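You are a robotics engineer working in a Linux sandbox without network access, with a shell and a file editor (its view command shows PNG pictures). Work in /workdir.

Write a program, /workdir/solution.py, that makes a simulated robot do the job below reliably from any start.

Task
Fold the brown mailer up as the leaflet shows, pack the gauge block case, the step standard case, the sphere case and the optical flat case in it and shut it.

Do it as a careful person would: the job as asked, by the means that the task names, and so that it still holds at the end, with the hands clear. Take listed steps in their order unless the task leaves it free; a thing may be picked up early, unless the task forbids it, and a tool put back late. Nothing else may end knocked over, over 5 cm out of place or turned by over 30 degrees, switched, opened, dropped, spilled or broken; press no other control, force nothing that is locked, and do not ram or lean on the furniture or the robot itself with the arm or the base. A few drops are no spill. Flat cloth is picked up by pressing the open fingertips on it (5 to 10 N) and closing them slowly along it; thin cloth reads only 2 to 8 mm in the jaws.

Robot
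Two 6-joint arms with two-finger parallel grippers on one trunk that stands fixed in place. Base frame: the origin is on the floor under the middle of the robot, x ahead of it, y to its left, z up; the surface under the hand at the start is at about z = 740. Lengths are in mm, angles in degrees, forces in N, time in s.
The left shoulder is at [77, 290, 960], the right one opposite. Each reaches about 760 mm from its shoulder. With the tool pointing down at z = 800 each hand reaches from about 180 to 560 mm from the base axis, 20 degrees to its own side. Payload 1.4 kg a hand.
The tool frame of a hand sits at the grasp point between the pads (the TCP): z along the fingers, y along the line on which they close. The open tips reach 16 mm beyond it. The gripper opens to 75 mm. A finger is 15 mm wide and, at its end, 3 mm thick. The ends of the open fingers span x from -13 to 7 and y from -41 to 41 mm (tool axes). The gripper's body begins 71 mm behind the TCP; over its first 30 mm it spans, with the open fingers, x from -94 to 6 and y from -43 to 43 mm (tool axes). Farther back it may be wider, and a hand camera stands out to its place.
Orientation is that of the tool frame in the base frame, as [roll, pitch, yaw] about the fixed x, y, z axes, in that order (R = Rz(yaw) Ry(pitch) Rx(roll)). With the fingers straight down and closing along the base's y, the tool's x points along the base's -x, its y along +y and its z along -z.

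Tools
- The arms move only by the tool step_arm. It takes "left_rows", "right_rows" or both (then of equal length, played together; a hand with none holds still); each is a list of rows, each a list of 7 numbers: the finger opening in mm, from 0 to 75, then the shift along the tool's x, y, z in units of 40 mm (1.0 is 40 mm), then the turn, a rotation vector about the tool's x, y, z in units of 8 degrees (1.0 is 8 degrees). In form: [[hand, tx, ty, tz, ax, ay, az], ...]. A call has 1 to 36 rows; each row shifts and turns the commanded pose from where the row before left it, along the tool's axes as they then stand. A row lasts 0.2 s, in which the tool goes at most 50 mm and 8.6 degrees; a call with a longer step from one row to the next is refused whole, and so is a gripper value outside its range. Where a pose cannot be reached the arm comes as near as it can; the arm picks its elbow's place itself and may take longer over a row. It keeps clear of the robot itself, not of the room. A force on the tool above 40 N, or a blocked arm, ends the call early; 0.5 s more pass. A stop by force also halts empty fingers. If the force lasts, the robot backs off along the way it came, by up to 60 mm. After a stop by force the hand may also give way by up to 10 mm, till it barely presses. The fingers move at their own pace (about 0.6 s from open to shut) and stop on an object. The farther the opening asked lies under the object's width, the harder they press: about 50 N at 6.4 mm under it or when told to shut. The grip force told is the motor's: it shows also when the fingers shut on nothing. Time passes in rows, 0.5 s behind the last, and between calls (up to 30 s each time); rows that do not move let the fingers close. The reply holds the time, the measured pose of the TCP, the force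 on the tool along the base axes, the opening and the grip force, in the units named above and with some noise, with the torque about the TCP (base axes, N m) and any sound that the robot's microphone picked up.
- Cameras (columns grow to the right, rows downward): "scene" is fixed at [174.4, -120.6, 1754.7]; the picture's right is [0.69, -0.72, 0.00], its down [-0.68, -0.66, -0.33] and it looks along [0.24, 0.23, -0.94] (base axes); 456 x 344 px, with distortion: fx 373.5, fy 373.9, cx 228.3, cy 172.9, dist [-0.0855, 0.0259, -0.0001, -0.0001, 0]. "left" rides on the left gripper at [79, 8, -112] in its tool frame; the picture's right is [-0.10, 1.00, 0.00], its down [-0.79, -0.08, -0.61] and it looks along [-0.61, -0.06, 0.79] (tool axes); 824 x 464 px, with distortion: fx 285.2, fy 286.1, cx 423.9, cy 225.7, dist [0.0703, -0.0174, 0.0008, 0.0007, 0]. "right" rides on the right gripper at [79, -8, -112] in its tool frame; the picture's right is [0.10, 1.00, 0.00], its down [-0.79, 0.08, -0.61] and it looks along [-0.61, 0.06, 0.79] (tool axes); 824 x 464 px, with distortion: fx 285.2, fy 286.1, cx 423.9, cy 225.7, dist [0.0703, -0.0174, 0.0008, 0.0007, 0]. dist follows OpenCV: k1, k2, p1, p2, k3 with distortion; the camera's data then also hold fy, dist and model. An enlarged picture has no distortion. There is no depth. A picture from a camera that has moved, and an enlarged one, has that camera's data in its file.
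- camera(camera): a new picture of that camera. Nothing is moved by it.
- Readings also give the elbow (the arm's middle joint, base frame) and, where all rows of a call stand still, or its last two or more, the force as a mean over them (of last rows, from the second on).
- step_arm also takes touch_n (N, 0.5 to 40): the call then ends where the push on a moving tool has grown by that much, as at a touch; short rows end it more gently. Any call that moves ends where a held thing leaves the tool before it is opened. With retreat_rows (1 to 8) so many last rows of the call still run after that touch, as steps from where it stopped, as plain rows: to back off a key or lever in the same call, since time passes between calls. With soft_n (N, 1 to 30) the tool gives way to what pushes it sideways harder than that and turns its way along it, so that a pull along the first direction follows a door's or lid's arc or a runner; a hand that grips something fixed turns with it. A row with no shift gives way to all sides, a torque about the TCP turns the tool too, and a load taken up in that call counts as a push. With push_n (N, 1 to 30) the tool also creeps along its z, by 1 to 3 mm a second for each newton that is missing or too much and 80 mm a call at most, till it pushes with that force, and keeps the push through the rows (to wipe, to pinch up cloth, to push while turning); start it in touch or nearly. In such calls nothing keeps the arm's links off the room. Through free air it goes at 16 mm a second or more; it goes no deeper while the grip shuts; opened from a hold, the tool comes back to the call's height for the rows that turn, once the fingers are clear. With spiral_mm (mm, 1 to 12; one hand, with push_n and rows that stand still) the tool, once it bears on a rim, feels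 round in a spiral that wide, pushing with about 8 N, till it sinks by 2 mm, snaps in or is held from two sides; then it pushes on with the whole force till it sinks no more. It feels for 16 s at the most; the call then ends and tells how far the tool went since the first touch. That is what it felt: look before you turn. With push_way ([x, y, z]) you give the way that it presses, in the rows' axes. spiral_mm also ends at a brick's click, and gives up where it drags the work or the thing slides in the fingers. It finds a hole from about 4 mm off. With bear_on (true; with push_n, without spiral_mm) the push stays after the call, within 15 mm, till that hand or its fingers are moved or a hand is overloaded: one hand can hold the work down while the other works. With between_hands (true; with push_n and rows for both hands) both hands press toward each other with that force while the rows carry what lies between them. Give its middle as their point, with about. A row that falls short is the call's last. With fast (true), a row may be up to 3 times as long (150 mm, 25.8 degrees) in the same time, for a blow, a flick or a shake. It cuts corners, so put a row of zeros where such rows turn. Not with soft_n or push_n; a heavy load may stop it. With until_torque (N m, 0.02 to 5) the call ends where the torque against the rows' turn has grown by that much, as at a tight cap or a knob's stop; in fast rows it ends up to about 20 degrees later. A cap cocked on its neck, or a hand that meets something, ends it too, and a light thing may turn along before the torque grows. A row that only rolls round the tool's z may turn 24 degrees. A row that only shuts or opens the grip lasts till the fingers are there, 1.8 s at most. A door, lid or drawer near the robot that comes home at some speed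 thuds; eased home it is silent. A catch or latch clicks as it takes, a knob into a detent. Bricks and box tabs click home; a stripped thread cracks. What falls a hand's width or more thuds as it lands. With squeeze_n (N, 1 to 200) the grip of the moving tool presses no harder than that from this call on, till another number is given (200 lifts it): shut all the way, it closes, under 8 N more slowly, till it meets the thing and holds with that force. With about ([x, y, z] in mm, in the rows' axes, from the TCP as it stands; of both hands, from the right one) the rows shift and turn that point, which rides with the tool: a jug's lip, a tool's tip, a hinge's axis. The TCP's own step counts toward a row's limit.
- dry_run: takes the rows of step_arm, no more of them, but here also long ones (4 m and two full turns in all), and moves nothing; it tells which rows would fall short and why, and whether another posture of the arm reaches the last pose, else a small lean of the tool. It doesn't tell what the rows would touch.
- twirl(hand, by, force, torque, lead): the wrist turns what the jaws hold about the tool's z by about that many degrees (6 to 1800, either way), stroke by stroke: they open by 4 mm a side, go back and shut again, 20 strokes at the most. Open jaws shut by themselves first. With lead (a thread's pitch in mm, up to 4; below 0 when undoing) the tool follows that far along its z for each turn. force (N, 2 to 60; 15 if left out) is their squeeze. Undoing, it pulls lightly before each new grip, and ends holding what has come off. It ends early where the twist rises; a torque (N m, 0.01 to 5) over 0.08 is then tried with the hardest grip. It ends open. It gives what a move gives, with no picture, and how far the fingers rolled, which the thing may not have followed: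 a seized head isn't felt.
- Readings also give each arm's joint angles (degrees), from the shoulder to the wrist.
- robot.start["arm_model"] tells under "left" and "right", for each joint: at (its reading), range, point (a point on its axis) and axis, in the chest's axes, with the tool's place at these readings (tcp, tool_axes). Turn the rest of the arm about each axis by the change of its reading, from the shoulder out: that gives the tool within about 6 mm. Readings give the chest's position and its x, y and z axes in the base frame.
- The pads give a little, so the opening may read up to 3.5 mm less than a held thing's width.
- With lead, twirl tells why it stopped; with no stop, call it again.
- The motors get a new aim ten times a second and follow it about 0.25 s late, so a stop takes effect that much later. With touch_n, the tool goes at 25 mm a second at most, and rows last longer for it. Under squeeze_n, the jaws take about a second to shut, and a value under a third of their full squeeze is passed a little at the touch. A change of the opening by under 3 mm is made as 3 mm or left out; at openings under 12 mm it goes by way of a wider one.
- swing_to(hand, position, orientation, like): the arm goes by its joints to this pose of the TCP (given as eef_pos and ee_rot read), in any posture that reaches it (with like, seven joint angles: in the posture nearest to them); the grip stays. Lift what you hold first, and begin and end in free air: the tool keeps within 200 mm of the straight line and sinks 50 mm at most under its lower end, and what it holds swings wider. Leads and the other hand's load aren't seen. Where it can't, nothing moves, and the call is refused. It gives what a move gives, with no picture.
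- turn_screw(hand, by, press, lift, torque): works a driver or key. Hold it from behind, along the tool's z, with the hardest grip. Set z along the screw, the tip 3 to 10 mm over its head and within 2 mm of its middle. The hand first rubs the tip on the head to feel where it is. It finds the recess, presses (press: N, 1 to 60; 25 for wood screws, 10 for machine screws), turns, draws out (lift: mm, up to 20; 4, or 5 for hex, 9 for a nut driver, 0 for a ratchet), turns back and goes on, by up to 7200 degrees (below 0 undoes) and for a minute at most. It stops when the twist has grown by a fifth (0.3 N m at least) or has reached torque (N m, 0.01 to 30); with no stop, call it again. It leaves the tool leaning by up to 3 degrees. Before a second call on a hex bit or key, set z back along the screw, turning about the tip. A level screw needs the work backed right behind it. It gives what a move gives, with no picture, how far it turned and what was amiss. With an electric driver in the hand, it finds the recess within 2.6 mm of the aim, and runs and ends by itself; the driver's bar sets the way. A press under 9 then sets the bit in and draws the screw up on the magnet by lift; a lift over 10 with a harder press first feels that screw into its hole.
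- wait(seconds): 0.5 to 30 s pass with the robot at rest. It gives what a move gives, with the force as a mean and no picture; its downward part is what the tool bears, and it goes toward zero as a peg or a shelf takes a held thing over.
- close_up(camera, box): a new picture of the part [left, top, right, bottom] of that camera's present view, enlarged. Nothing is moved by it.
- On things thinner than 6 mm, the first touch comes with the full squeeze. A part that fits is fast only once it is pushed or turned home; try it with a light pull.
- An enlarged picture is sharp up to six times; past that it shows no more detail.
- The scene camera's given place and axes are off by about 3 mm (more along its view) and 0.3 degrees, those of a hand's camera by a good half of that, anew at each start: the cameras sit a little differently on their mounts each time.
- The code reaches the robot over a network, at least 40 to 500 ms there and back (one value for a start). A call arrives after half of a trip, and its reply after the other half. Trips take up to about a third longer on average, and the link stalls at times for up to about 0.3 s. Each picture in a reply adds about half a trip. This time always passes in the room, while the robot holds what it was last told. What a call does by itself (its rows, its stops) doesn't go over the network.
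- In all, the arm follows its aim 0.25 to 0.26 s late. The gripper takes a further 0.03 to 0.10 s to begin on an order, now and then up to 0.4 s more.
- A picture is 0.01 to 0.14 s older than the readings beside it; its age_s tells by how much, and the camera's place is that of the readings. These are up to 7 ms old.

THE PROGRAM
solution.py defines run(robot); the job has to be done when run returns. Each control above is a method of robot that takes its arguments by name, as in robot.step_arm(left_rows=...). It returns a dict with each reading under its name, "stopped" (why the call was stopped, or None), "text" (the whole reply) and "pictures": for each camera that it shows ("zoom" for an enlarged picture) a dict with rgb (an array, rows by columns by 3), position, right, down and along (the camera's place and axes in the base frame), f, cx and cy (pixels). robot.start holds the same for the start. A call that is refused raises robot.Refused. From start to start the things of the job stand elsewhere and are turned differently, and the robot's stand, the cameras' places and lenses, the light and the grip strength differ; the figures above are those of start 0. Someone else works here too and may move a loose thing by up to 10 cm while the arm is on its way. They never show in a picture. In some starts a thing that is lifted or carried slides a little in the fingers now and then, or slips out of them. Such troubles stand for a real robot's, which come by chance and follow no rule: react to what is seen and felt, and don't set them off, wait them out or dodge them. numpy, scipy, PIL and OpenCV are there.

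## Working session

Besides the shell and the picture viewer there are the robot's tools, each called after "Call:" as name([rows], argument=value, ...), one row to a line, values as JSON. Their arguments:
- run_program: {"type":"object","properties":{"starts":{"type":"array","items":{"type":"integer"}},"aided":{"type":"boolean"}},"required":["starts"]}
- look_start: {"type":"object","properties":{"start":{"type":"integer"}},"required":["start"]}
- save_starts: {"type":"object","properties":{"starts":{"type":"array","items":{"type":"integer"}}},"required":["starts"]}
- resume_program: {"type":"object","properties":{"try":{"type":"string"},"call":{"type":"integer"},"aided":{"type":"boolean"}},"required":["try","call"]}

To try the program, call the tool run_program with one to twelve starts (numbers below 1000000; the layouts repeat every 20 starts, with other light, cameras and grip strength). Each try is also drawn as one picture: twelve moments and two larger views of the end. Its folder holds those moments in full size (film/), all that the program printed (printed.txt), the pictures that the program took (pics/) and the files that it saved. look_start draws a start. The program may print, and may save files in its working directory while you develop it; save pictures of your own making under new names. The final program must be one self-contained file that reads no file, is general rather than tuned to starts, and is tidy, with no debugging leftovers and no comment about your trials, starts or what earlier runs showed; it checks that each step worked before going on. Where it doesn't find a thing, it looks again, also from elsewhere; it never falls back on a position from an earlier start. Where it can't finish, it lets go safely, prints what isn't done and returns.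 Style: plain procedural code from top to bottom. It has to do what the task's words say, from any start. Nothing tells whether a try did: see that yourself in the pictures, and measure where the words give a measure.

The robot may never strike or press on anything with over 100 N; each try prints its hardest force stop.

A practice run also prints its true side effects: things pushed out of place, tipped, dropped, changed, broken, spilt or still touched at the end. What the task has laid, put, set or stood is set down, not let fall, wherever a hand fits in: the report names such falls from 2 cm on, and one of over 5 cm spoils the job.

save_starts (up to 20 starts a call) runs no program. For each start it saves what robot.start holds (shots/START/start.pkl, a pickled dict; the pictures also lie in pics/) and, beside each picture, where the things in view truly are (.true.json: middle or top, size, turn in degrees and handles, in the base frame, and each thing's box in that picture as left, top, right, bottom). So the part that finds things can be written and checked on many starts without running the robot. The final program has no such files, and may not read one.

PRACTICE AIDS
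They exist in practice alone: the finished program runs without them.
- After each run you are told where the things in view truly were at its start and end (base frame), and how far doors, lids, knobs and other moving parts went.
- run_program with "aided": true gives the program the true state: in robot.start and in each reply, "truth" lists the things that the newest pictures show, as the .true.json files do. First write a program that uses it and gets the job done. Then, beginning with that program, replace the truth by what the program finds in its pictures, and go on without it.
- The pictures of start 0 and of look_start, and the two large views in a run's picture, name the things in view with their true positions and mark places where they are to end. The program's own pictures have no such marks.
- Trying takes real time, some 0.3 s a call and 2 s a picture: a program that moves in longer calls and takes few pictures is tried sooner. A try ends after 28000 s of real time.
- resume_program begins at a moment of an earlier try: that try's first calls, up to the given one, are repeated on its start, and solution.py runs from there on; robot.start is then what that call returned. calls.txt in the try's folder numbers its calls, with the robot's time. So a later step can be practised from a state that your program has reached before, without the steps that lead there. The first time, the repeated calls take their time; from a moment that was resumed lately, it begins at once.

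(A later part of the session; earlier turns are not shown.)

```bash
cd /workdir; cat dev/p1.py dev/p4.py
```

```text
"""Folds the brown mailer, packs the four cases in it and shuts it.

Frames: the world is the base frame with the table top at z = TABLE. The mailer's frame lies on the table under the
middle of its floor: u runs toward the lid, v to the left and w up. Lengths are in mm and angles in degrees.
"""
from types import SimpleNamespace

import cv2
import numpy as np
from scipy.optimize import least_squares
from scipy.spatial.transform import Rotation

TABLE = 740.0
HANDS = ('left', 'right')
SIGN = {'left': 1, 'right': -1}
OTHER = {'left': 'right', 'right': 'left'}
UP = np.array([0.0, 0.0, 1.0])

job = SimpleNamespace()


class Unfinished(Exception):
    """A step did not work, and the job cannot go on."""


# ---------------------------------------------------------------- poses

def unit(v):
    v = np.asarray(v, float)
    return v / np.linalg.norm(v)


def pose(p, R=np.eye(3)):
    T = np.eye(4)
    T[:3, :3], T[:3, 3] = R, p
    return T


def invert(T):
    return pose(-T[:3, :3].T @ T[:3, 3], T[:3, :3].T)


def turn(axis, degrees):
    x, y, z = axis
    c, s = np.cos(np.radians(degrees)), np.sin(np.radians(degrees))
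    k = 1 - c
    return np.array([[c + x * x * k, x * y * k - z * s, x * z * k + y * s],
                     [y * x * k + z * s, c + y * y * k, y * z * k - x * s],
                     [z * x * k - y * s, z * y * k + x * s, c + z * z * k]])


def turn_of(vector):
    """The rotation of a rotation vector in degrees."""
    return cv2.Rodrigues(np.radians(np.asarray(vector, float)))[0]


def vector_of(R):
    return np.degrees(Rotation.from_matrix(R).as_rotvec())


def carry(T, X):
    return np.asarray(X, float) @ T[:3, :3].T + T[:3, 3]


def nudge(T, d):
    """T shifted and turned a little along its own axes."""
    return T @ pose(d[:3], turn_of(d[3:]))


def blend(A, B, s):
    return pose(A[:3, 3] * (1 - s) + B[:3, 3] * s, A[:3, :3] @ turn_of(vector_of(A[:3, :3].T @ B[:3, :3]) * s))


def apart(A, B):
    return np.linalg.norm(A[:3, 3] - B[:3, 3]), np.linalg.norm(vector_of(A[:3, :3].T @ B[:3, :3]))


def on_table(x, y, yaw):
    return pose([x, y, TABLE], turn(UP, yaw))


def attitude(yaw=0.0, pitch=0.0, roll=0.0):
    """Fingers down; pitch points them away from the camera's side, roll toward the tool's +y."""
    return turn(UP, yaw) @ turn((1, 0, 0), roll) @ turn((0, 1, 0), -pitch) @ np.diag([-1.0, 1.0, -1.0])


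def tool_at(place, R, point=(0, 0, 16)):
    """The tool pose that puts a point of the tool at a place."""
    return pose(np.asarray(place, float) - R @ np.asarray(point, float), R)


# ---------------------------------------------------------------- arms

JOINTS = [0, 1, 3, 4, 5, 6]
STIFFNESS = np.radians([80.0, 80.0, 80.0, 10.0, 10.0, 10.0])     # N m a degree
STRETCHED = np.array([-180, -180, 24, -180, -180, -180])         # the elbow is never straightened further
FRICTION_LAG = np.array([0.1, 0.32, 0.19, 0.15, 0.25, 0.2])      # degrees
# The ways in which an arm differs from its readings: joint zeros, tool mount, base mount and sag under its weight.
USUAL_ERRORS = np.r_[np.zeros(16), 1.3, 0.0, 0.067, 0.0, 0.5, 0.72]
ERROR_SPREAD = np.r_[1, 1, 1, 2, 2, 2, 2, 2, 2, 0.4, 0.4, 1, 8, 8, 3, 0.5, 0.7, 1.2, 0.015, 0.02, 0.12, 0.15]


def make_arm(start, hand):
    model, chest = start['arm_model'][hand], np.array(start['chest position'])
    U, _, V = np.linalg.svd(np.array(model['tool_axes']).T)
    arm = SimpleNamespace(
        at=np.array(model['at'])[JOINTS], limits=np.array(model['range'])[JOINTS],
        points=np.array(model['point'])[JOINTS] + chest, axes=np.array([unit(model['axis'][j]) for j in JOINTS]),
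        tool=pose(np.array(model['tcp']) + chest, U @ V), errors=USUAL_ERRORS.copy(), bias=np.zeros(6),
        lag=np.zeros(6), seat=np.eye(4), grip=0, command=read_pose(start, hand),
        load=np.zeros(6), flex=np.zeros(6), views=[], adrift=False)
    arm.q = solve(arm, arm.command, arm.at)[0]
    arm.aim = true_pose(arm, arm.q)
    return arm


def read_pose(reply, hand):
    return pose(reply[hand + '_eef_pos'], Rotation.from_euler('xyz', reply[hand + '_ee_rot'], degrees=True).as_matrix())


def chain(arm, q):
    """The tool's pose as the motors tell it, with every joint's axis and a point on it."""
    R, p, axes, points = np.eye(3), np.zeros(3), [], []
    for axis, point, angle in zip(arm.axes, arm.points, q - arm.at):
        axes.append(R @ axis)
        points.append(R @ point + p)
        Q = turn(axis, angle)
        R, p = R @ Q, p + R @ (point - Q @ point)
    return pose(p, R) @ arm.tool, np.array(axes), np.array(points)


def jacobian(axes, points, place):
    return np.vstack([np.cross(axes, place - points).T, axes.T])


def weight_torques(arm, q):
    T, axes, points = chain(arm, q)
    centres = np.array([points[0], points[1:3].mean(0), points[2:4].mean(0), points[4], points[5],
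                        carry(T, [-44, 0, -85])])
    masses = np.array([0, 1.2, 1.0, 0.45, 0.35, 0.7])
    beyond = np.cumsum(masses[::-1])[::-1, None]
    levers = np.cumsum((centres * masses[:, None])[::-1], 0)[::-1] - points * beyond
    return (levers[:, 0] * axes[:, 1] - levers[:, 1] * axes[:, 0]) * 0.00981


def true_pose(arm, q, errors=None, torques=None):
    """Where the tool truly is at these joint readings."""
    e = arm.errors if errors is None else errors
    torques = weight_torques(arm, q) if torques is None else torques
    T = nudge(chain(arm, q + e[:6] + np.r_[0, e[18:22], 0] * torques)[0], e[6:12])
    middle = pose([400, 0, TABLE])
    return invert(nudge(middle, e[12:18]) @ invert(middle)) @ T


def solve(arm, T, q):
    """Joint readings for a pose as the motors tell it, and how far they fall short."""
    scale, low, high = np.array([1, 1, 1, 150, 150, 150.0]), np.maximum(arm.limits[:, 0], STRETCHED), arm.limits[:, 1]
    for _ in range(40):
        F, axes, points = chain(arm, q)
        miss = np.r_[T[:3, 3] - F[:3, 3], np.radians(vector_of(T[:3, :3] @ F[:3, :3].T))] * scale
        if np.abs(miss).max() < 0.03:
            break
        J = jacobian(axes, points, F[:3, 3]) * scale[:, None]
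        for _ in range(3):
            step = np.degrees(np.linalg.solve(J.T @ J + (25 + miss @ miss) * np.eye(6), J.T @ miss))
            J[:, (q <= low) & (step < 0) | (q >= high) & (step > 0)] = 0
        q = np.clip(q + step, low, high)
    return q, np.linalg.norm(miss)


def solve_true(arm, T, q):
    """Joint readings at which the tool truly lies at T, and how far they fall short."""
    for _ in range(3):
        before = q
        q, short = solve(arm, T @ invert(true_pose(arm, q)) @ chain(arm, q)[0], q)
        if np.abs(q - before).max() < 3:
            break
    return q, short


def room_in_joints(hand, T):
    """How many degrees the joints have left at a pose; below zero where it is out of reach."""
    arm = job.arms[hand]
    q, short = solve_true(arm, T, np.array([25.0, 45, 80, 45, 90, 0]))
    return -short if short > 0.5 else min((q - arm.limits[:, 0]).min(), (arm.limits[:, 1] - q).min(), q[2] - 12)


def ease(hand, T):
    """How well a pose suits the arm: the room in its joints, or less where the hand comes near the trunk."""
    return min(room_in_joints(hand, T), *(carry(T, [(98, 0, -121), (-44, 0, -230)])[:, 0] - (155, 190)) / 3)


def joints_now(hand):
    return solve(job.arms[hand], read_pose(job.reply, hand), np.array(job.reply[hand + '_joint angles'])[JOINTS])[0]


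def where(hand):
    arm = job.arms[hand]
    return true_pose(arm, joints_now(hand) - arm.flex)


def command_for(arm, T, load):
    """Moves the arm's plan on to T. Gives the pose to command so that it gets there, pressing with the load."""
    q = solve_true(arm, T, arm.q)[0]
    arm.lag = np.clip(arm.lag + (q - arm.q) / 0.5, -1, 1)
    arm.q, arm.aim = q, T
    _, axes, points = chain(arm, q)
    push = jacobian(axes, points, carry(T, load[3:]))[:3].T @ load[:3] / 1000
    arm.flex = push * np.r_[0, arm.errors[18:22], 0]
    return chain(arm, np.clip(q + arm.bias + arm.lag * FRICTION_LAG + push / STIFFNESS + arm.flex, *arm.limits.T))[0]


def row_between(A, B, grip):
    D = invert(A) @ B
    return [float(x) for x in np.r_[grip, D[:3, 3] / 40, vector_of(D[:3, :3]) / 8]]


def move(ways, step=30.0, **options):
    """Takes each hand through its list of stops, together. A stop is a pose, or a pose with a force and the point of
    the tool that is to exert it. Tells whether the hands got through without being stopped."""
    ways = {hand: way if isinstance(way, list) else [way] for hand, way in ways.items()}
    commands = {hand: [job.arms[hand].command] for hand in ways}
    for i in range(max(map(len, ways.values()))):
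        legs = {}
        for hand, way in ways.items():
            arm, stop = job.arms[hand], way[min(i, len(way) - 1)]
            T, load = (stop[0], np.r_[stop[1], stop[2]]) if isinstance(stop, tuple) else (stop, np.r_[0, 0, 0, arm.load[3:]])
            legs[hand] = arm.aim, T, np.r_[arm.load[:3], arm.load[3:] if arm.load[:3].any() else load[3:]], load
            arm.load = load
        count = 1
        for A, B, before, after in legs.values():
            far, turned = apart(A, B)
            count = max(count, int(np.ceil(max(far / step, turned / min(6.5, step / 2), np.linalg.norm(after[:3] - before[:3]) / min(5, step / 3)))))
        for hand, (A, B, before, after) in legs.items():
            for s in np.arange(1, count + 1) / count:
                commands[hand].append(command_for(job.arms[hand], blend(A, B, s), before + (after - before) * s))
    return play(commands, **options)


def play(commands, **options):
    """Sends the commanded poses as rows, cut to the length that a row may have."""
    hands = list(commands)
    poses = [[commands[hand][0] for hand in hands]]
    for i in range(1, len(commands[hands[0]])):
        pairs = [commands[hand][i - 1:i + 1] for hand in hands]
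        count = int(max(max(apart(A, B)[0] / 48, apart(A, B)[1] / 8.3) for A, B in pairs)) + 1
        poses += [[blend(A, B, s) for A, B in pairs] for s in np.arange(1, count + 1) / count]
    for first in range(0, len(poses) - 1, 36):
        part = poses[first:first + 37]
        rows = {hand + '_rows': [row_between(a[k], b[k], job.arms[hand].grip) for a, b in zip(part, part[1:])]
                for k, hand in enumerate(hands)}
        job.reply = job.robot.step_arm(**rows, **options)
        job.heard += job.reply.get('heard', '')
        for k, hand in enumerate(hands):
            job.arms[hand].command = part[-1][k]
            job.arms[hand].adrift |= any(key.startswith(hand) and 'out of reach' in key for key in job.reply)
        if job.reply['stopped']:
            for hand, arm in job.arms.items():
                arm.load, arm.flex, arm.adrift = np.zeros(6), np.zeros(6), True
                arm.command, arm.q, arm.aim = read_pose(job.reply, hand), joints_now(hand), where(hand)
            return False
    return True


def settle(*hands, within=1.0):
    """Works off what hands in free air lag behind their aims."""
    for _ in range(3):
        off = [hand for hand in hands if within < apart(where(hand), job.arms[hand].aim)[0] < 30]
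        if not off:
            break
        for hand in off:
            arm = job.arms[hand]
            miss = arm.q + arm.flex - joints_now(hand)
            arm.bias = np.clip(arm.bias + 0.8 * miss, -1.2, 1.2)
            arm.lag = np.where(np.abs(miss) > 0.08, np.sign(miss), arm.lag)
        move({hand: job.arms[hand].aim for hand in off})


def set_grip(hand, opening, **options):
    arm = job.arms[hand]
    arm.grip = opening
    return play({hand: [arm.command, arm.command]}, **options)


def resync(hand):
    """After a stop the commanded pose is known only roughly: commands it anew, in free air."""
    arm = job.arms[hand]
    if arm.adrift:
        try:
            angles = Rotation.from_matrix(arm.command[:3, :3]).as_euler('xyz', degrees=True)
            job.reply = job.robot.swing_to(hand=hand, position=arm.command[:3, 3].tolist(), orientation=angles.tolist(),
                                           like=job.reply[hand + '_joint angles'])
            arm.adrift, arm.bias = False, np.zeros(6)
        except job.robot.Refused:
            pass


# ---------------------------------------------------------------- working on the mailer

TIP, HEEL = (0, 0, 16), (5, 0, 16)
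# Where the mailer has to lie for the arms to start a wall and to swing it over, and for all the rest.
WALL_PLACES = {'back': [on_table(345, -22, 2)] * 2, 'front': [on_table(440, -40, -1), on_table(432, -48, 8)]}
BOX_PLACE = on_table(408, 0, 0)


def cs(degrees):
    return np.cos(np.radians(degrees)), np.sin(np.radians(degrees))


def angle_of(crease):
    return job.angles.get(crease, 0.0)


def at(hand, place, yaw=0, pitch=0, roll=0, point=TIP, force=None):
    """A stop in the mailer's frame. It is told as for the left hand, and mirrored for the right one."""
    s = SIGN[hand]
    mirror = np.array([1.0, s, 1.0])
    T = job.M @ tool_at(place * mirror, attitude(s * yaw, pitch, s * roll), point * mirror)
    return T if force is None else (T, job.M[:3, :3] @ (force * mirror), point * mirror)


def shifted(T, by):
    return pose(T[:3, 3] + by, T[:3, :3])


def ready(hand):
    return at(hand, (-40, 200, 130), -70, 20)


def lookout(hand):
    return tool_at([job.M[0, 3] - 30, job.M[1, 3] + SIGN[hand] * 215, TABLE + 205], attitude(-15 * SIGN[hand], 5))


def lift(*hands, by=100):
    """Takes the load off the hands and raises them."""
    aims = {hand: job.arms[hand].aim for hand in hands}
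    move({hand: [T, shifted(T, by * UP)] for hand, T in aims.items()})


def survey(*loose, hands=HANDS):
    """Looks at the mailer from the sides, and fits its pose and its creases. The loose ones were just worked on."""
    for hand in hands:
        job.arms[hand].grip = 0
    for attempt, offset in enumerate(((0, 0, 0), (-30, 0, 15), (20, 0, 30))):
        move({hand: [shifted(lookout(hand), offset)] * 2 for hand in hands}, step=40)
        for hand in hands:
            resync(hand)
        views, expected = [look(hand) for hand in hands], (job.M, job.angles)
        fit_mailer(views, loose)
        if disagreement(views) > 0.06:
            job.M, job.angles = expected
            search_mailer(views, 120, 40)
            fit_mailer(views, loose if attempt == 0 else tuple(dict.fromkeys([*loose, *job.angles])))
        if disagreement(views) < 0.06 + 0.02 * attempt:
            return
        job.M, job.angles = expected
    raise Unfinished('the mailer was lost from sight, or is out of shape')


def hold(hand, u, v, yaw=-80, pitch=25, roll=0, force=20, brace=0):
    """Pins the card to the table with the fingertips."""
    move({hand: [at(hand, (u, v, w), yaw, pitch, roll, HEEL) for w in (100, 30, 14)]})
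    settle(hand, within=2)
    move({hand: [at(hand, (u, v, 3), yaw, pitch, roll, HEEL, (0, 0, -f)) for f in (0, 2)]}, step=3)
    job.hold = at(hand, (u, v, 3), yaw, pitch, roll, HEEL, (0, -brace, -force))
    move({hand: job.hold}, step=12)
< truncated lines 367-417 >
        lift(*ways)


def shove(goal):
    """Slides the box to a pose on the table, by its right wall."""
    grip_wall('right')
    move({'right': [blend(job.M, goal, s) @ invert(job.M) @ job.hold[0] for s in (0, 0.5, 1, 1)]}, step=15)
    job.M = goal
    let_go_wall('right')


def bring_to(goal, slack=0):
    """Slides the mailer to where the arms can work on it."""
    for attempt in range(6):
        far, turned = apart(job.M, goal)
        if far < 9 + attempt + slack and turned < 2.5 + (attempt + slack) / 4:
            return
        if 'right outer' in job.locked:
            shove(goal)
        else:
            drag(blend(job.M, goal, 1 + min(0.12, 10 / far)))
        survey()
    if apart(job.M, goal)[0] > 25 + slack:
        raise Unfinished('the mailer does not slide')


def pry(hand, u, edge, crease, angles, pitch=0, firm=5, bending=1):
    """Pushes the outer pad against the card's edge and lifts it by friction, round a crease that runs along u."""
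    def spot(v, w, force=None, roll=-10):
        return at(hand, (u, v, w), 0, pitch * (1 + min(w, 40) / 50), roll, (pitch / 5, 37.5, 16), force)

    job.arms[hand].grip = 75
    move({hand: [spot(edge + 12, 120), spot(edge + 8, 45), spot(edge + 8, 45)]})
    if not glance(hand):
        return False
    move({hand: [spot(edge + 6, 25), spot(edge + 6, 10)]})
    settle(hand)
    move({hand: [spot(edge + 6, 0), spot(edge + 6, 0, (0, 0, -4))]}, step=3)
    way = [spot(edge, 0, (0, -f, -4)) for f in (2, 4, 6, 8, 8, 8)]
    for angle in angles:
        (c, s), push = cs(angle), np.interp(angle, (15, 40), (firm, 5))
        way.append(spot(crease + (edge - crease) * c, (edge - crease) * s,
                        (0, -push * c - bending * s, bending * c - push * s), np.interp(angle, (55, 80), (-10, -25))))
    move({hand: way})
    job.robot.wait(seconds=5)
    return True


# ---------------------------------------------------------------- the front and the back wall

def on_ear(wall, angle, ear, slant, camera, press=None, off=0):
    """The stop at which the left fingers lie in the plane of a wall's left ear, slanted toward the wall's crease.
    The camera is on the crease's side (1) or on the far side (-1)."""
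    out, (c, s) = PANELS[wall][2][0], cs(slant)
    x, z = camera * np.array([-out * c, s, 0]), np.array([-out * s, -c, 0])
    radius = 35 if slant * camera > 0 else 25
    frame = job.M @ panel_frames({wall: angle, f'left {wall} ear': ear})[f'left {wall} ear']
    T = frame @ tool_at((out * (54 + radius), 110 + off, THICK / 2), np.c_[x, np.cross(z, x), z])
    return T if press is None else (T, -press * UP, carry(invert(T) @ job.M, (out * 50, 80, 0)))


def beside(T, v, w):
    return shifted(T, job.M[:3, :3] @ (0, v, w))


def grip_ear(way):
    """Slips the open fingers over an ear along a way and takes it by its faces. Tells whether it is in the jaws."""
    job.arms['left'].grip = 36
    move({'left': [blend(beside(way[0], 5, 60), ready('left'), 0.25), way[0]]})
    settle('left')
    move({'left': [*way[1:], way[-1]]}, step=10)
    set_grip('left', 0, squeeze_n=200)
    return job.reply['left_opening'] > 1.2


def let_go_ear():
    T = job.arms['left'].aim
    move({'left': T})
    set_grip('left', 30)
    move({'left': [beside(T, 40, 8), blend(beside(T, 60, 70), ready('left'), 0.25), ready('left')]})


def start_wall(wall):
    """Pries the left ear of a flat wall up, and lifts the wall by it so far that it stays off the table."""
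    out, ear = PANELS[wall][2][0], f'left {wall} ear'
    low, swung = ((0, 1), 54) if wall == 'back' else ((30, -1), 62)
    job.arms['right'].grip = 0
    hold('right', out * 77, 70)
    if angle_of(ear) < 14:
        if not pry('left', out * 77, 134, 85, (5, 10, 15, 22, 30, 40, 50, 55)):
            lift(*HANDS)
            return
        move({'left': at('left', (out * 77, 150, 60), 0, 0, -10, (0, 37.5, 16))})
    gripped = grip_ear([beside(on_ear(wall, 0, 52, *low), v, w) for v, w in ((45, 5), (38, -3), (6, -3), (0, 1))])
    lift('right')
    move({'right': ready('right')}, step=40)
    if gripped:
        move({'left': [on_ear(wall, angle, 52, *low, 5) for angle in (0, 10, 20, 30, 40, 50, swung, swung)]})
        job.robot.wait(seconds=10)
        move({'left': [on_ear(wall, angle, 42, *low, 3) for angle in (45, 35, 30)]})
        job.angles.update({wall: 28, ear: 30})
    let_go_ear()


def swing_wall(wall):
    """Takes a wall by its left ear and folds it far over, so that it springs back to upright."""
    ear, rest = f'left {wall} ear', angle_of(wall)
    bent = 35 if rest < 45 else angle_of(ear)

    def swing(*angles):
        move({'left': [on_ear(wall, angle, np.interp(angle, (rest, 90, 150), (bent, 0, -14)), 28, 1,
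                              np.interp(angle, (21, 150), (5, 8))) for angle in angles]})

    move({hand: ready(hand) for hand in HANDS}, step=40)
    if grip_ear([on_ear(wall, rest, bent, 28, 1, off=off) for off in (42, 0)]):
        swing(rest, *[angle for angle in (45, 70) if angle > rest], 90, 110, 130, 143, 143)
        job.robot.wait(seconds=10)
        swing(130, 110, 100, 92)
        job.angles.update({wall: 76, ear: 0})
    let_go_ear()


def raise_wall(wall):
    for _ in range(7):
        if angle_of(wall) > 66:
            return
        started = angle_of(wall) > 14
        bring_to(WALL_PLACES[wall][int(started)])
        (swing_wall if started else start_wall)(wall)
        survey(wall, f'left {wall} ear')
    raise Unfinished(f'the {wall} wall does not stand')


# ---------------------------------------------------------------- the ears

def behind_ear(hand, wall, ear, push=True):
    """The stop at which the fingertips bear on the outer face of an ear."""
    out = PANELS[wall][2][0]
    frame = panel_frames({wall: 82, f'left {wall} ear': ear})[f'left {wall} ear']
    radius, height, pitch, roll = [np.interp(ear, (0, 45, 90, 160), values) for values in
                                   ((40, 38, 35, 34), (31, 26, 18, 14), (52, 49, 46, 45), (18, 22, 22, 22))]
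    force = frame[:3, 2] * (0.4 + ear / 200) if push else None
    return at(hand, carry(frame, (out * (54 + height), 85 + radius, -3.5)), -90, pitch, out * roll, TIP, force)


def fold_ear(hand, wall):
    job.arms[hand].grip = 0
    first = shifted(behind_ear(hand, wall, 0, False), job.M[:3, 0] * PANELS[wall][2][0] * 23)
    side = job.M[:3, 1] * SIGN[hand]
    move({hand: [blend(shifted(first, 50 * side + 70 * UP), ready(hand), 0.25), shifted(first, 30 * side + 8 * UP), first]})
    move({hand: [behind_ear(hand, wall, ear) for ear in (0, 22, 45, 67, 90, 110, 130, 155, 155)]}, step=15)
    job.robot.wait(seconds=10)
    move({hand: [behind_ear(hand, wall, ear, ear > 120) for ear in (150, 130, 110, 90, 70)]}, step=20)
    move({hand: shifted(job.arms[hand].aim, 50 * side + 70 * UP)})
    job.angles[f'{hand} {wall} ear'] = 88


def nudge_front(hand):
    """Pushes the front wall upright from outside."""
    def spot(u, w, force=None):
        return at(hand, (u, 65, w), -60, 35, 5, TIP, force)

    job.arms[hand].grip = 0
    move({hand: [spot(-95, 110), spot(-90, 38)]})
    move({hand: [spot(-70, 38, (0.5, 0, 0)), spot(-61, 38, (1.5, 0, 0)), spot(-61, 38, (1.5, 0, 0))]}, step=10)
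    move({hand: [spot(-90, 38), spot(-95, 110)]})


def nudge_back(hand):
    """Pulls the back wall upright by the lid's far end."""
    def spot(u, v, w=183):
        return at(hand, (u, v, w), -90, 55)

    lean = 54 + 185 / np.tan(np.radians(angle_of('back')))
    job.arms[hand].grip = 75
    move({hand: [spot(lean - 20, 170, 200), spot(lean, 110), spot(lean, 50)]})
    move({hand: [spot(-15, 50), spot(-15, 50)]}, step=20)
    move({hand: [spot(62, 50), spot(62, 110), spot(30, 170, 200)]})


def ears_out(hand):
    """The walls whose ear on a hand's side is plainly not folded in."""
    return [wall for wall in ('front', 'back') if angle_of(f'{hand} {wall} ear') + 2 * job.doubt.get(f'{hand} {wall} ear', 0) < 68]


def fold_ears():
    for hand in HANDS:
        for _ in range(3):
            walls = ears_out(hand)
            if walls:
                bring_to(BOX_PLACE)
                hold_floor(OTHER[hand], 14)
                move({hand: ready(hand)}, step=40)
                for wall in walls:
                    fold_ear(hand, wall)
                lift(OTHER[hand])
                survey('front', 'back', *[f'{hand} {wall} ear' for wall in walls])
        if ears_out(hand):
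            raise Unfinished(f'an ear on the {hand} does not stay in')


def square_walls(hand):
    """Sets the front and the back wall upright where they lean, so that the ears lie low enough for the side flaps."""
    for _ in range(3):
        leaning = [nudge for wall, nudge in (('back', nudge_back), ('front', nudge_front)) if angle_of(wall) < 79.5]
        if not leaning:
            return
        hold_floor(OTHER[hand], 14)
        for nudge_wall in leaning:
            move({hand: ready(hand)}, step=40)
            nudge_wall(hand)
        lift(OTHER[hand])
        survey('front', 'back')


# ---------------------------------------------------------------- the side walls

LOCKED_SIDE = {'front ear': 90, 'back ear': 90, 'outer': 90, 'top': 82, 'inner': 98}


def by_side(hand, v, w, roll, inward=0, down=0, finger=1, u=-18):
    """The stop at which the outer fingertip (1), the inner one (-1) or the point between them works on a side flap."""
    return at(hand, (u, v, w), 0, 26, roll, (4, finger * job.arms[hand].grip / 2, 16), (0, -inward, -down))


def round_side(hand, angle, radius, roll, along=0, finger=0):
    c, s = cs(angle)
    return by_side(hand, 88.2 + radius * c, 1.5 + radius * s, roll, along * s, -along * c, finger, -22)


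def side_creases(hand):
    return [f'{hand} {crease}' for crease in ('outer', 'top', 'inner')]


def pinches(hand):
    return 1.2 < job.reply[hand + '_opening'] < 6


def flap_end(hand):
    """How far out and how high the end of a side flap lies."""
    _, v, w = carry(panel_frames(job.angles)[hand + ' inner'], (0, SIGN[hand] * 208, 0))
    return abs(v), w


def catch_side(hand):
    """Pries a side flap up if it lies flat, slips a finger under it and pinches its end. Tells whether it is caught."""
    arm, flat = job.arms[hand], flap_end(hand)[1] < 14
    if flat:
        if not pry(hand, -8, 208, 150, (5, 10, 15, 22, 30, 40, 50, 60, 70, 80, 80), 15, 7.5, 2):
            return False
        move({hand: [by_side(hand, *s, u=-12) for s in ((170, 76, -25), (215, 58, -30), (230, 25, -40))]}, step=20)
    arm.grip = 50
    move({hand: [by_side(hand, 228, w, -58, u=-22) for w in ((8,) if flat else (120, 8))]})
    settle(hand)
    move({hand: by_side(hand, 185, 7, -58, u=-22)}, step=8)
    move({hand: [round_side(hand, angle, 98, roll, 0, 1) for angle, roll in ((12, -56), (26, -52))]}, step=12)
    arm.grip = 0
    work(hand, [round_side(hand, 30, 96, -52)] * 5, 12, squeeze_n=200)
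    return pinches(hand)


def crease_outer(hand):
    """Creases the outer wall by the pinched end of its flap."""
    work(hand, [round_side(hand, angle, 96, angle - 90, 2.5) for angle in (42, 60, 75, 85, 85)], 12)
    job.robot.wait(seconds=5)
    work(hand, [round_side(hand, angle, 96, angle - 87, along) for angle, along in ((65, 1.5), (50, 0), (50, 0))], 12)
    set_grip(hand, 75)
    job.angles[hand + ' outer'] = 48


def crease_top(hand):
    """Takes the flap by its root and creases the wall's top. Tells whether the flap stayed in the fingers."""
    arm, outer = job.arms[hand], angle_of(hand + ' outer')
    move({hand: round_side(hand, outer, 55, outer - 84)}, step=12)
    settle(hand)
    arm.grip = 0
    work(hand, [round_side(hand, outer, 55, outer - 84)] * 5, squeeze_n=200)
    if not pinches(hand):
        return False
    work(hand, [round_side(hand, 52, 55, -15, 1), round_side(hand, 50, 56, 0)], squeeze_n=25)
    work(hand, [round_side(hand, *s) for s in ((40, 57, 3, -1), (20, 58, 8, -3))])
    work(hand, [by_side(hand, *s, 0, 7, 0, -22) for s in ((146, 5, 12), (146.5, 4, 22), (146.5, 4, 22))], squeeze_n=200)
    job.robot.wait(seconds=10)
    creased, arm.grip = pinches(hand), 25
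    work(hand, [by_side(hand, *s, finger=0) for s in ((145.5, 6, 15), (140, 40, 5), (135, 115, 0))], 15)
    job.angles.update(zip(side_creases(hand), (20, 55, 5)))
    return creased


def crease_side(hand):
    """Creases a side flap so that it will roll into a square wall. Tells whether that worked."""
    outer = angle_of(hand + ' outer')
    if outer > 32:
        job.arms[hand].grip = 75
        move({hand: [shifted(round_side(hand, outer, 140, outer - 84), w * UP) for w in (40, 0)]})
    elif catch_side(hand):
        crease_outer(hand)
    else:
        return False
    return crease_top(hand)


def roll_side(hand):
    """Stands the outer wall up and rolls the flap over the ears into the box. Tells whether the fingers got down."""
    arm = job.arms[hand]
    arm.grip = 55
    move({hand: [by_side(hand, *s, -1) for s in ((175, 110, -30, 0, 0), (160, 76, -40, 0, 0), (120, 76, -40, 1, 0),
                                                 (90, 78, -40, 1.5, 0.5))]}, step=15)
    for v, w, roll, arm.grip, inward, down in ((116, 40, -40, 50, 2, 0.5), (100, 46, -40, 42, 2.5, 1), (89.7, 46, -40, 35, 2.5, 1),
                                               (89.7, 37, -36, 31, 2.5, 3), (89.7, 28, -20, 28, 2.5, 5), (89.7, 16, 0, 25, 2.5, 5)):
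        work(hand, by_side(hand, v, w, roll, inward, down))
    return apart(where(hand), arm.aim)[0] < 14


def lock_side(hand):
    """Pinches a rolled wall flat and presses its tabs into their slots, till they click."""
    def pinch(down, squeeze):
        work(hand, [by_side(hand, 84.8, 15, 0, 0, down, 0)] * 5, squeeze_n=squeeze)

    for squeeze, down in ((10, 20), (12, 24), (14, 28)):
        job.arms[hand].grip = 0
        pinch(0, 200)
        if not 6 < job.reply[hand + '_opening'] < 14:
            return
        for step in ((-7, 200), (0, 200), (0, squeeze), (down, squeeze), (0, squeeze)):
            pinch(*step)
        if job.heard.count('click') >= 2:
            return


def fold_side(hand):
    creases, job.heard, creased = side_creases(hand), '', False
    for attempt in range(7):
        bring_to(BOX_PLACE, 12 if attempt or job.locked else 0)
        square_walls(hand)
        hold_floor(OTHER[hand], 20, 3.5)
        creased = creased or crease_side(hand)
        if creased and roll_side(hand):
            lock_side(hand)
            job.angles.update(zip(creases, (90, 82, 98)))
        set_grip(hand, max(job.arms[hand].grip, 30), squeeze_n=200)
        lift(hand)
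        lift(OTHER[hand])
        if 'click' in job.heard:
            job.angles.update(front=88, back=88)
            survey('back', creases[0])
            if angle_of(creases[0]) > 80:
                job.locked.update({f'{hand} {name}': angle for name, angle in LOCKED_SIDE.items()})
                return
        else:
            survey(*creases, 'front', 'back')
    raise Unfinished(f'the {hand} side wall did not lock')
```

```bash
cd /workdir; sed -n 60,130p dev/p4.py; cat dev/p6.py dev/p7.py
```

```text
            return
        job.M, job.angles = expected
    raise Unfinished('the mailer was lost from sight, or is out of shape')


def hold(hand, u, v, yaw=-80, pitch=25, roll=0, force=20, brace=0):
    """Pins the card to the table with the fingertips."""
    move({hand: [at(hand, (u, v, w), yaw, pitch, roll, HEEL) for w in (100, 30, 14)]})
    settle(hand, within=2)
    move({hand: [at(hand, (u, v, 3), yaw, pitch, roll, HEEL, (0, 0, -f)) for f in (0, 2)]}, step=3)
    job.hold = at(hand, (u, v, 3), yaw, pitch, roll, HEEL, (0, -brace, -force))
    move({hand: job.hold}, step=12)


def work(hand, way, step=8, **options):
    """Moves one hand while the other holds the mailer. Card that slips in the fingers ends the call and takes the load
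    off both hands: then the hold is renewed and the hand goes on."""
    for _ in range(5):
        if move({hand: way}, step, **options) or 'left the tool' not in (job.reply['stopped'] or ''):
            return
        move({OTHER[hand]: job.hold}, step=12)


def hold_floor(hand, force, brace=0):
    job.arms[hand].grip = 0
    hold(hand, -14, 33, 0, 27, -15, force, brace)


def grip_wall(hand):
    """Holds the box by one of its side walls."""
    def spot(w, force=None):
        return at(hand, (-27, 85, w), 0, 35, 0, HEEL, force)

    job.arms[hand].grip = 36
    move({hand: [spot(130), spot(75), spot(42)]})
    set_grip(hand, 0, squeeze_n=200)
    job.hold = spot(42, (0, 0, -12))
    move({hand: job.hold}, step=12)


def let_go_wall(hand):
    move({hand: job.arms[hand].aim})
    set_grip(hand, 36)
    lift(hand)


def drag(goal):
    """Slides the mailer toward a pose on the table, with the fingertips on its flat side flaps."""
    ways = {}
    for hand in HANDS:
        seats = [(u, v, yaw, at(hand, (u, v, 3), yaw, 22, 0, HEEL)) for u in (0, 12)
                 for v, yaw in ((180, -110), (180, -90), (178, -60), (172, -30))]
        room, u, v, yaw = max((min(ease(hand, T), ease(hand, goal @ invert(job.M) @ T)) - u / 3 - 3 * (yaw < -90), u, v, yaw)
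                              for u, v, yaw, T in seats)
        if room > 0 and flap_end(hand)[0] > 190:
            job.arms[hand].grip = 70
            hold(hand, u, v, yaw, 22, force=10)
            stops = [blend(job.M, goal, s) @ invert(job.M) @ job.hold[0] for s in (0, 0.25, 0.5, 0.75, 1, 1, 1)]
            pull = 3 * unit((stops[-1] - stops[0])[:3, 3] + 1e-6) + SIGN[hand] * job.M[:3, 1] / 2
            ways[hand] = [(T, pull - 10 * UP, HEEL) for T in stops] + [(stops[-1], -10 * UP, HEEL)]
    if ways:
        move(ways, step=15)
        job.M = blend(job.M, goal, 0.9)
        lift(*ways)


def shove(goal):
    """Slides the box to a pose on the table, by its right wall."""
    grip_wall('right')
    move({'right': [blend(job.M, goal, s) @ invert(job.M) @ job.hold[0] for s in (0, 0.5, 1, 1)]}, step=15)
    job.M = goal


# ---------------------------------------------------------------- shutting

def steer(hand, stops, extra, within=3.5):
    """Takes a fingertip through stops against springy card. What their forces lack is learnt on the way and kept in
    extra. Tells whether the tip came near each stop; it ends at the first that it misses."""
    for T, force, point in stops:
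        for _ in range(3):
            work(hand, [(T, force + extra, point)] * 2, 12)
            miss = carry(T, point) - carry(where(hand), point)
            extra += miss / 8
            extra *= 4 / max(4, np.linalg.norm(extra))
            if np.linalg.norm(miss) < within:
                break
        if np.linalg.norm(miss) > 13:
            return False
    return True


def behind_wing(hand, wing, push=True):
    """The stop at which the fingertips bear on the outer face of a wing of the lid."""
    frame = panel_frames({'back': 89, 'lid': 10 * cs(wing)[0] * push, 'left wing': wing})['left wing']
    yaw = np.interp(wing, (0, 45, 90, 155), (-100, -85, -65, -35))
    return at(hand, carry(frame, (158, 114, -3)), yaw, 57, 0, TIP, frame[:3, 2] * (2.6 + wing / 200) if push else None)


def fold_wing(hand, most):
    arm, side = job.arms[hand], job.M[:3, 1] * SIGN[hand]
    arm.grip, first = 0, behind_wing(hand, -25, False)
    move({hand: [ready(hand), shifted(first, 60 * side + 30 * UP), first]})
    move({hand: [behind_wing(hand, wing) for wing in (0, 22)]}, step=15)
    if steer(hand, [behind_wing(hand, wing) for wing in (40, 58, 76, 94, 112, 128, most - 8, most)], np.zeros(3)):
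        job.robot.wait(seconds=10)
        work(hand, [behind_wing(hand, wing, wing > 120) for wing in (130, 110, 90)], 20)
        job.angles[hand + ' wing'] = 0.58 * most + 3
    work(hand, behind_wing(hand, 60, False), 20)
    move({hand: shifted(arm.aim, 50 * side + 40 * UP)})


def fold_wings():
    for hand in HANDS:
        for most in (148, 152, 156, None):
            if angle_of(hand + ' wing') > 73:
                break
            if most is None:
                raise Unfinished(f'the {hand} wing does not stay folded')
            bring_to(BOX_PLACE, 6)
            grip_wall(OTHER[hand])
            fold_wing(hand, most)
            let_go_wall(OTHER[hand])
            survey(hand + ' wing', 'lid')


def lid_angle():
    """How far the lid has come down, told as for an upright back wall."""
    return angle_of('lid') + angle_of('back') - 89


def on_lid(hand, lid, tuck, panel, place, roll, finger, force=None, pitch=45):
    """The stop at which a fingertip is at a place of the lid or the tuck flap: the back finger (1) or the front one (-1)."""
    frame = panel_frames({'back': 89, 'lid': lid, 'tuck': tuck})[panel]
    return at(hand, carry(frame, place), -90, pitch, roll, (5, finger * job.arms[hand].grip / 2, 16), force)


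def tuck_force(lid, tuck, place, moments):
    """The force at a place of the tuck flap that puts these moments on the lid's crease and on its own."""
    frames = panel_frames({'back': 89, 'lid': lid, 'tuck': tuck})
    levers = [carry(frames['tuck'], place) - carry(frames[name], (*PANELS[name][1], THICK / 2)) for name in ('lid', 'tuck')]
    back, up = np.linalg.solve([(-w, u) for u, _, w in levers], moments)
    return np.array([back, 0, up])


def crease_tuck(hand):
    """Pinches the tuck flap and folds it forward. Then the upper finger alone presses it on, well past square."""
    arm, rest, extra = job.arms[hand], angle_of('tuck'), np.zeros(3)

    def pinched(lid, tuck, along=248):
        return on_lid(hand, lid, tuck, 'tuck', (along, 34, 1.5), lid + tuck, 0, pitch=50)

    def pressed(tuck, roll, moment, along=248):
        place = (along, 34, 1.5 * (arm.grip == 0))
        return on_lid(hand, -6, tuck, 'tuck', place, roll, 1, tuck_force(-6, tuck, place, (-moment / 5, moment)), 50)

    arm.grip = 50
    move({hand: ready(hand)}, step=40)
    move({hand: [pinched(lid_angle(), rest, along) for along in (300, 248)]})
    set_grip(hand, 0, squeeze_n=200)
    if pinches(hand):
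        work(hand, [*[pinched(-tuck / 14, tuck) for tuck in (20, 40, 60, 75) if tuck > rest], pressed(85, 79, 140)], 12)
        for tuck, roll, arm.grip in ((94, 76, 13), (106, 73, 20), (116, 70, 26), (124, 70, 30)):
            steer(hand, [pressed(tuck, roll, 150)], extra)
        job.robot.wait(seconds=10)
        work(hand, [pressed(100, 68, 80), pressed(80, 64, 20), pressed(55, 60, 0)], 12)
        job.angles['tuck'] = 70
    set_grip(hand, 40)
    move({hand: shifted(arm.aim, -55 * arm.aim[:3, 2])})


def fold_tuck():
    for _ in range(4):
        if angle_of('tuck') > 58:
            return
        bring_to(BOX_PLACE, 6)
        grip_wall('left')
        crease_tuck('right')
        let_go_wall('left')
        survey('lid', 'tuck')
    if angle_of('tuck') < 50:
        raise Unfinished('the tuck flap does not stay folded')


def hold_rim(hand):
    """Holds the box down by the top of a side wall, clear of the lid."""
    def spot(w, force=None):
        return at(hand, (-20, 84, w), 0, 25, -32, HEEL, force)

    job.arms[hand].grip = 0
    move({hand: [spot(130), spot(80), spot(68)]})
    settle(hand)
    move({hand: [spot(61.5, (0, 0, -f)) for f in (0, 2)]}, step=3)
    job.hold = spot(61.5, (0, 0, -16))
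    move({hand: job.hold}, step=12)


def lower_lid(hand):
    """Straddles the corner of the lid and the tuck flap, so that the back finger swings the lid down while the front one
    holds the flap bent till its end is behind the front wall. Then the back finger presses the lid home."""
    arm, extra, lid_rest, tuck_rest = job.arms[hand], np.zeros(3), max(0, lid_angle()), angle_of('tuck')

    def astride(lid, tuck):
        moments = 150 * np.clip(((lid - lid_rest) / 18, (tuck - tuck_rest + 14) / (140 - tuck_rest)), (-0.5, 0), 1)
        place, roll = (249, -20, 0), max(lid - 30, np.interp(tuck, (45, 100), (5, -14)))
        return on_lid(hand, lid, tuck, 'tuck', place, roll, -1, tuck_force(lid, tuck, place, moments))

    def on_top(lid, roll, force):
        return on_lid(hand, lid, 0, 'lid', (185, -20, 0), roll, 1, np.array([0, 0, -force]))

    arm.grip, low = 52, min(lid_rest, 42)
    first = astride(lid_rest, tuck_rest - 25)[0]
    move({hand: [ready(hand), beside(first, 130 * SIGN[hand], 25), shifted(first, 25 * UP), first]})
    bent = steer(hand, [astride(lid_rest, tuck_rest), astride(low, max(88, tuck_rest + 8)), astride(low + 1, 99)], extra)
    arm.grip = 36
    if bent and steer(hand, [astride(low + 3, 103), astride(low + 9, 110),
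                             *[astride(lid, 114) for lid in (20, 33, 46, 58, 68) if lid > low + 9]], extra):
        for lid, roll, arm.grip in ((72, 26, 42), (77, 8, 60), (88, 0, 64)):
            steer(hand, [on_top(lid, roll, 2.5)], extra)
        work(hand, on_top(90, 0, 8))
        job.robot.wait(seconds=10)
        work(hand, [on_top(90, 0, 0), on_top(80, 0, 0)])
        job.angles.update(lid=90, tuck=88)
    set_grip(hand, 75)
    move({hand: shifted(arm.aim, -70 * arm.aim[:3, 2])})


def shut_lid():
    for _ in range(4):
        bring_to(BOX_PLACE, 6)
        hold_rim('right')
        lower_lid('left')
        lift(*HANDS, by=40)
        survey('lid', 'tuck')
        if lid_angle() > 86:
            return
    raise Unfinished('the lid is not shut')


# ---------------------------------------------------------------- the job

def fetch_blank():
    clear_the_way()
    bring_to(WALL_PLACES['back'][0])
    find_blank(known=True)


STEPS = [
    ('finding the mailer', find_blank),
    ('bringing the mailer into reach', fetch_blank),
    ('making room', make_room),
    ('the back wall', raise_wall, 'back'),
    ('the front wall', raise_wall, 'front'),
    ('the ears', fold_ears),
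    ('the right side wall', fold_side, 'right'),
    ('the left side wall', fold_side, 'left'),
    *[('packing the ' + name, pack_case, name) for name in CASES],
    ('the wings', fold_wings),
    ('the tuck flap', fold_tuck),
    ('shutting the lid', shut_lid)]


def begin(robot):
    job.robot, job.reply = robot, robot.start
    job.arms = {hand: make_arm(robot.start, hand) for hand in HANDS}
    job.angles, job.tints, job.cases, job.packed, job.mistaken, job.locked, job.heard = {}, {}, {}, {}, {}, {}, ''


def let_go():
    """Sets down what a hand still holds, opens both hands and raises them."""
    for hand, arm in job.arms.items():
        arm.load, arm.q, arm.aim = np.zeros(6), joints_now(hand), where(hand)
        if arm.grip == 0 and holds_case(hand):
            move({hand: shifted(arm.aim, (TABLE + 8 - carry(arm.aim, TIP)[2]) * UP)}, step=8, touch_n=8)
        set_grip(hand, 75, squeeze_n=200)
        lift(hand, by=max(0, TABLE + 200 - arm.aim[2, 3]))


def run(robot):
    begin(robot)
    for number, (_, step, *arguments) in enumerate(STEPS):
        try:
            step(*arguments)
        except (Unfinished, robot.Refused) as trouble:
            print(f'Stopped: {trouble}. Not done:', ', '.join(name for name, *_ in STEPS[number:]))
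            let_go()
            return
    print('The mailer is folded, packed and shut.')
```

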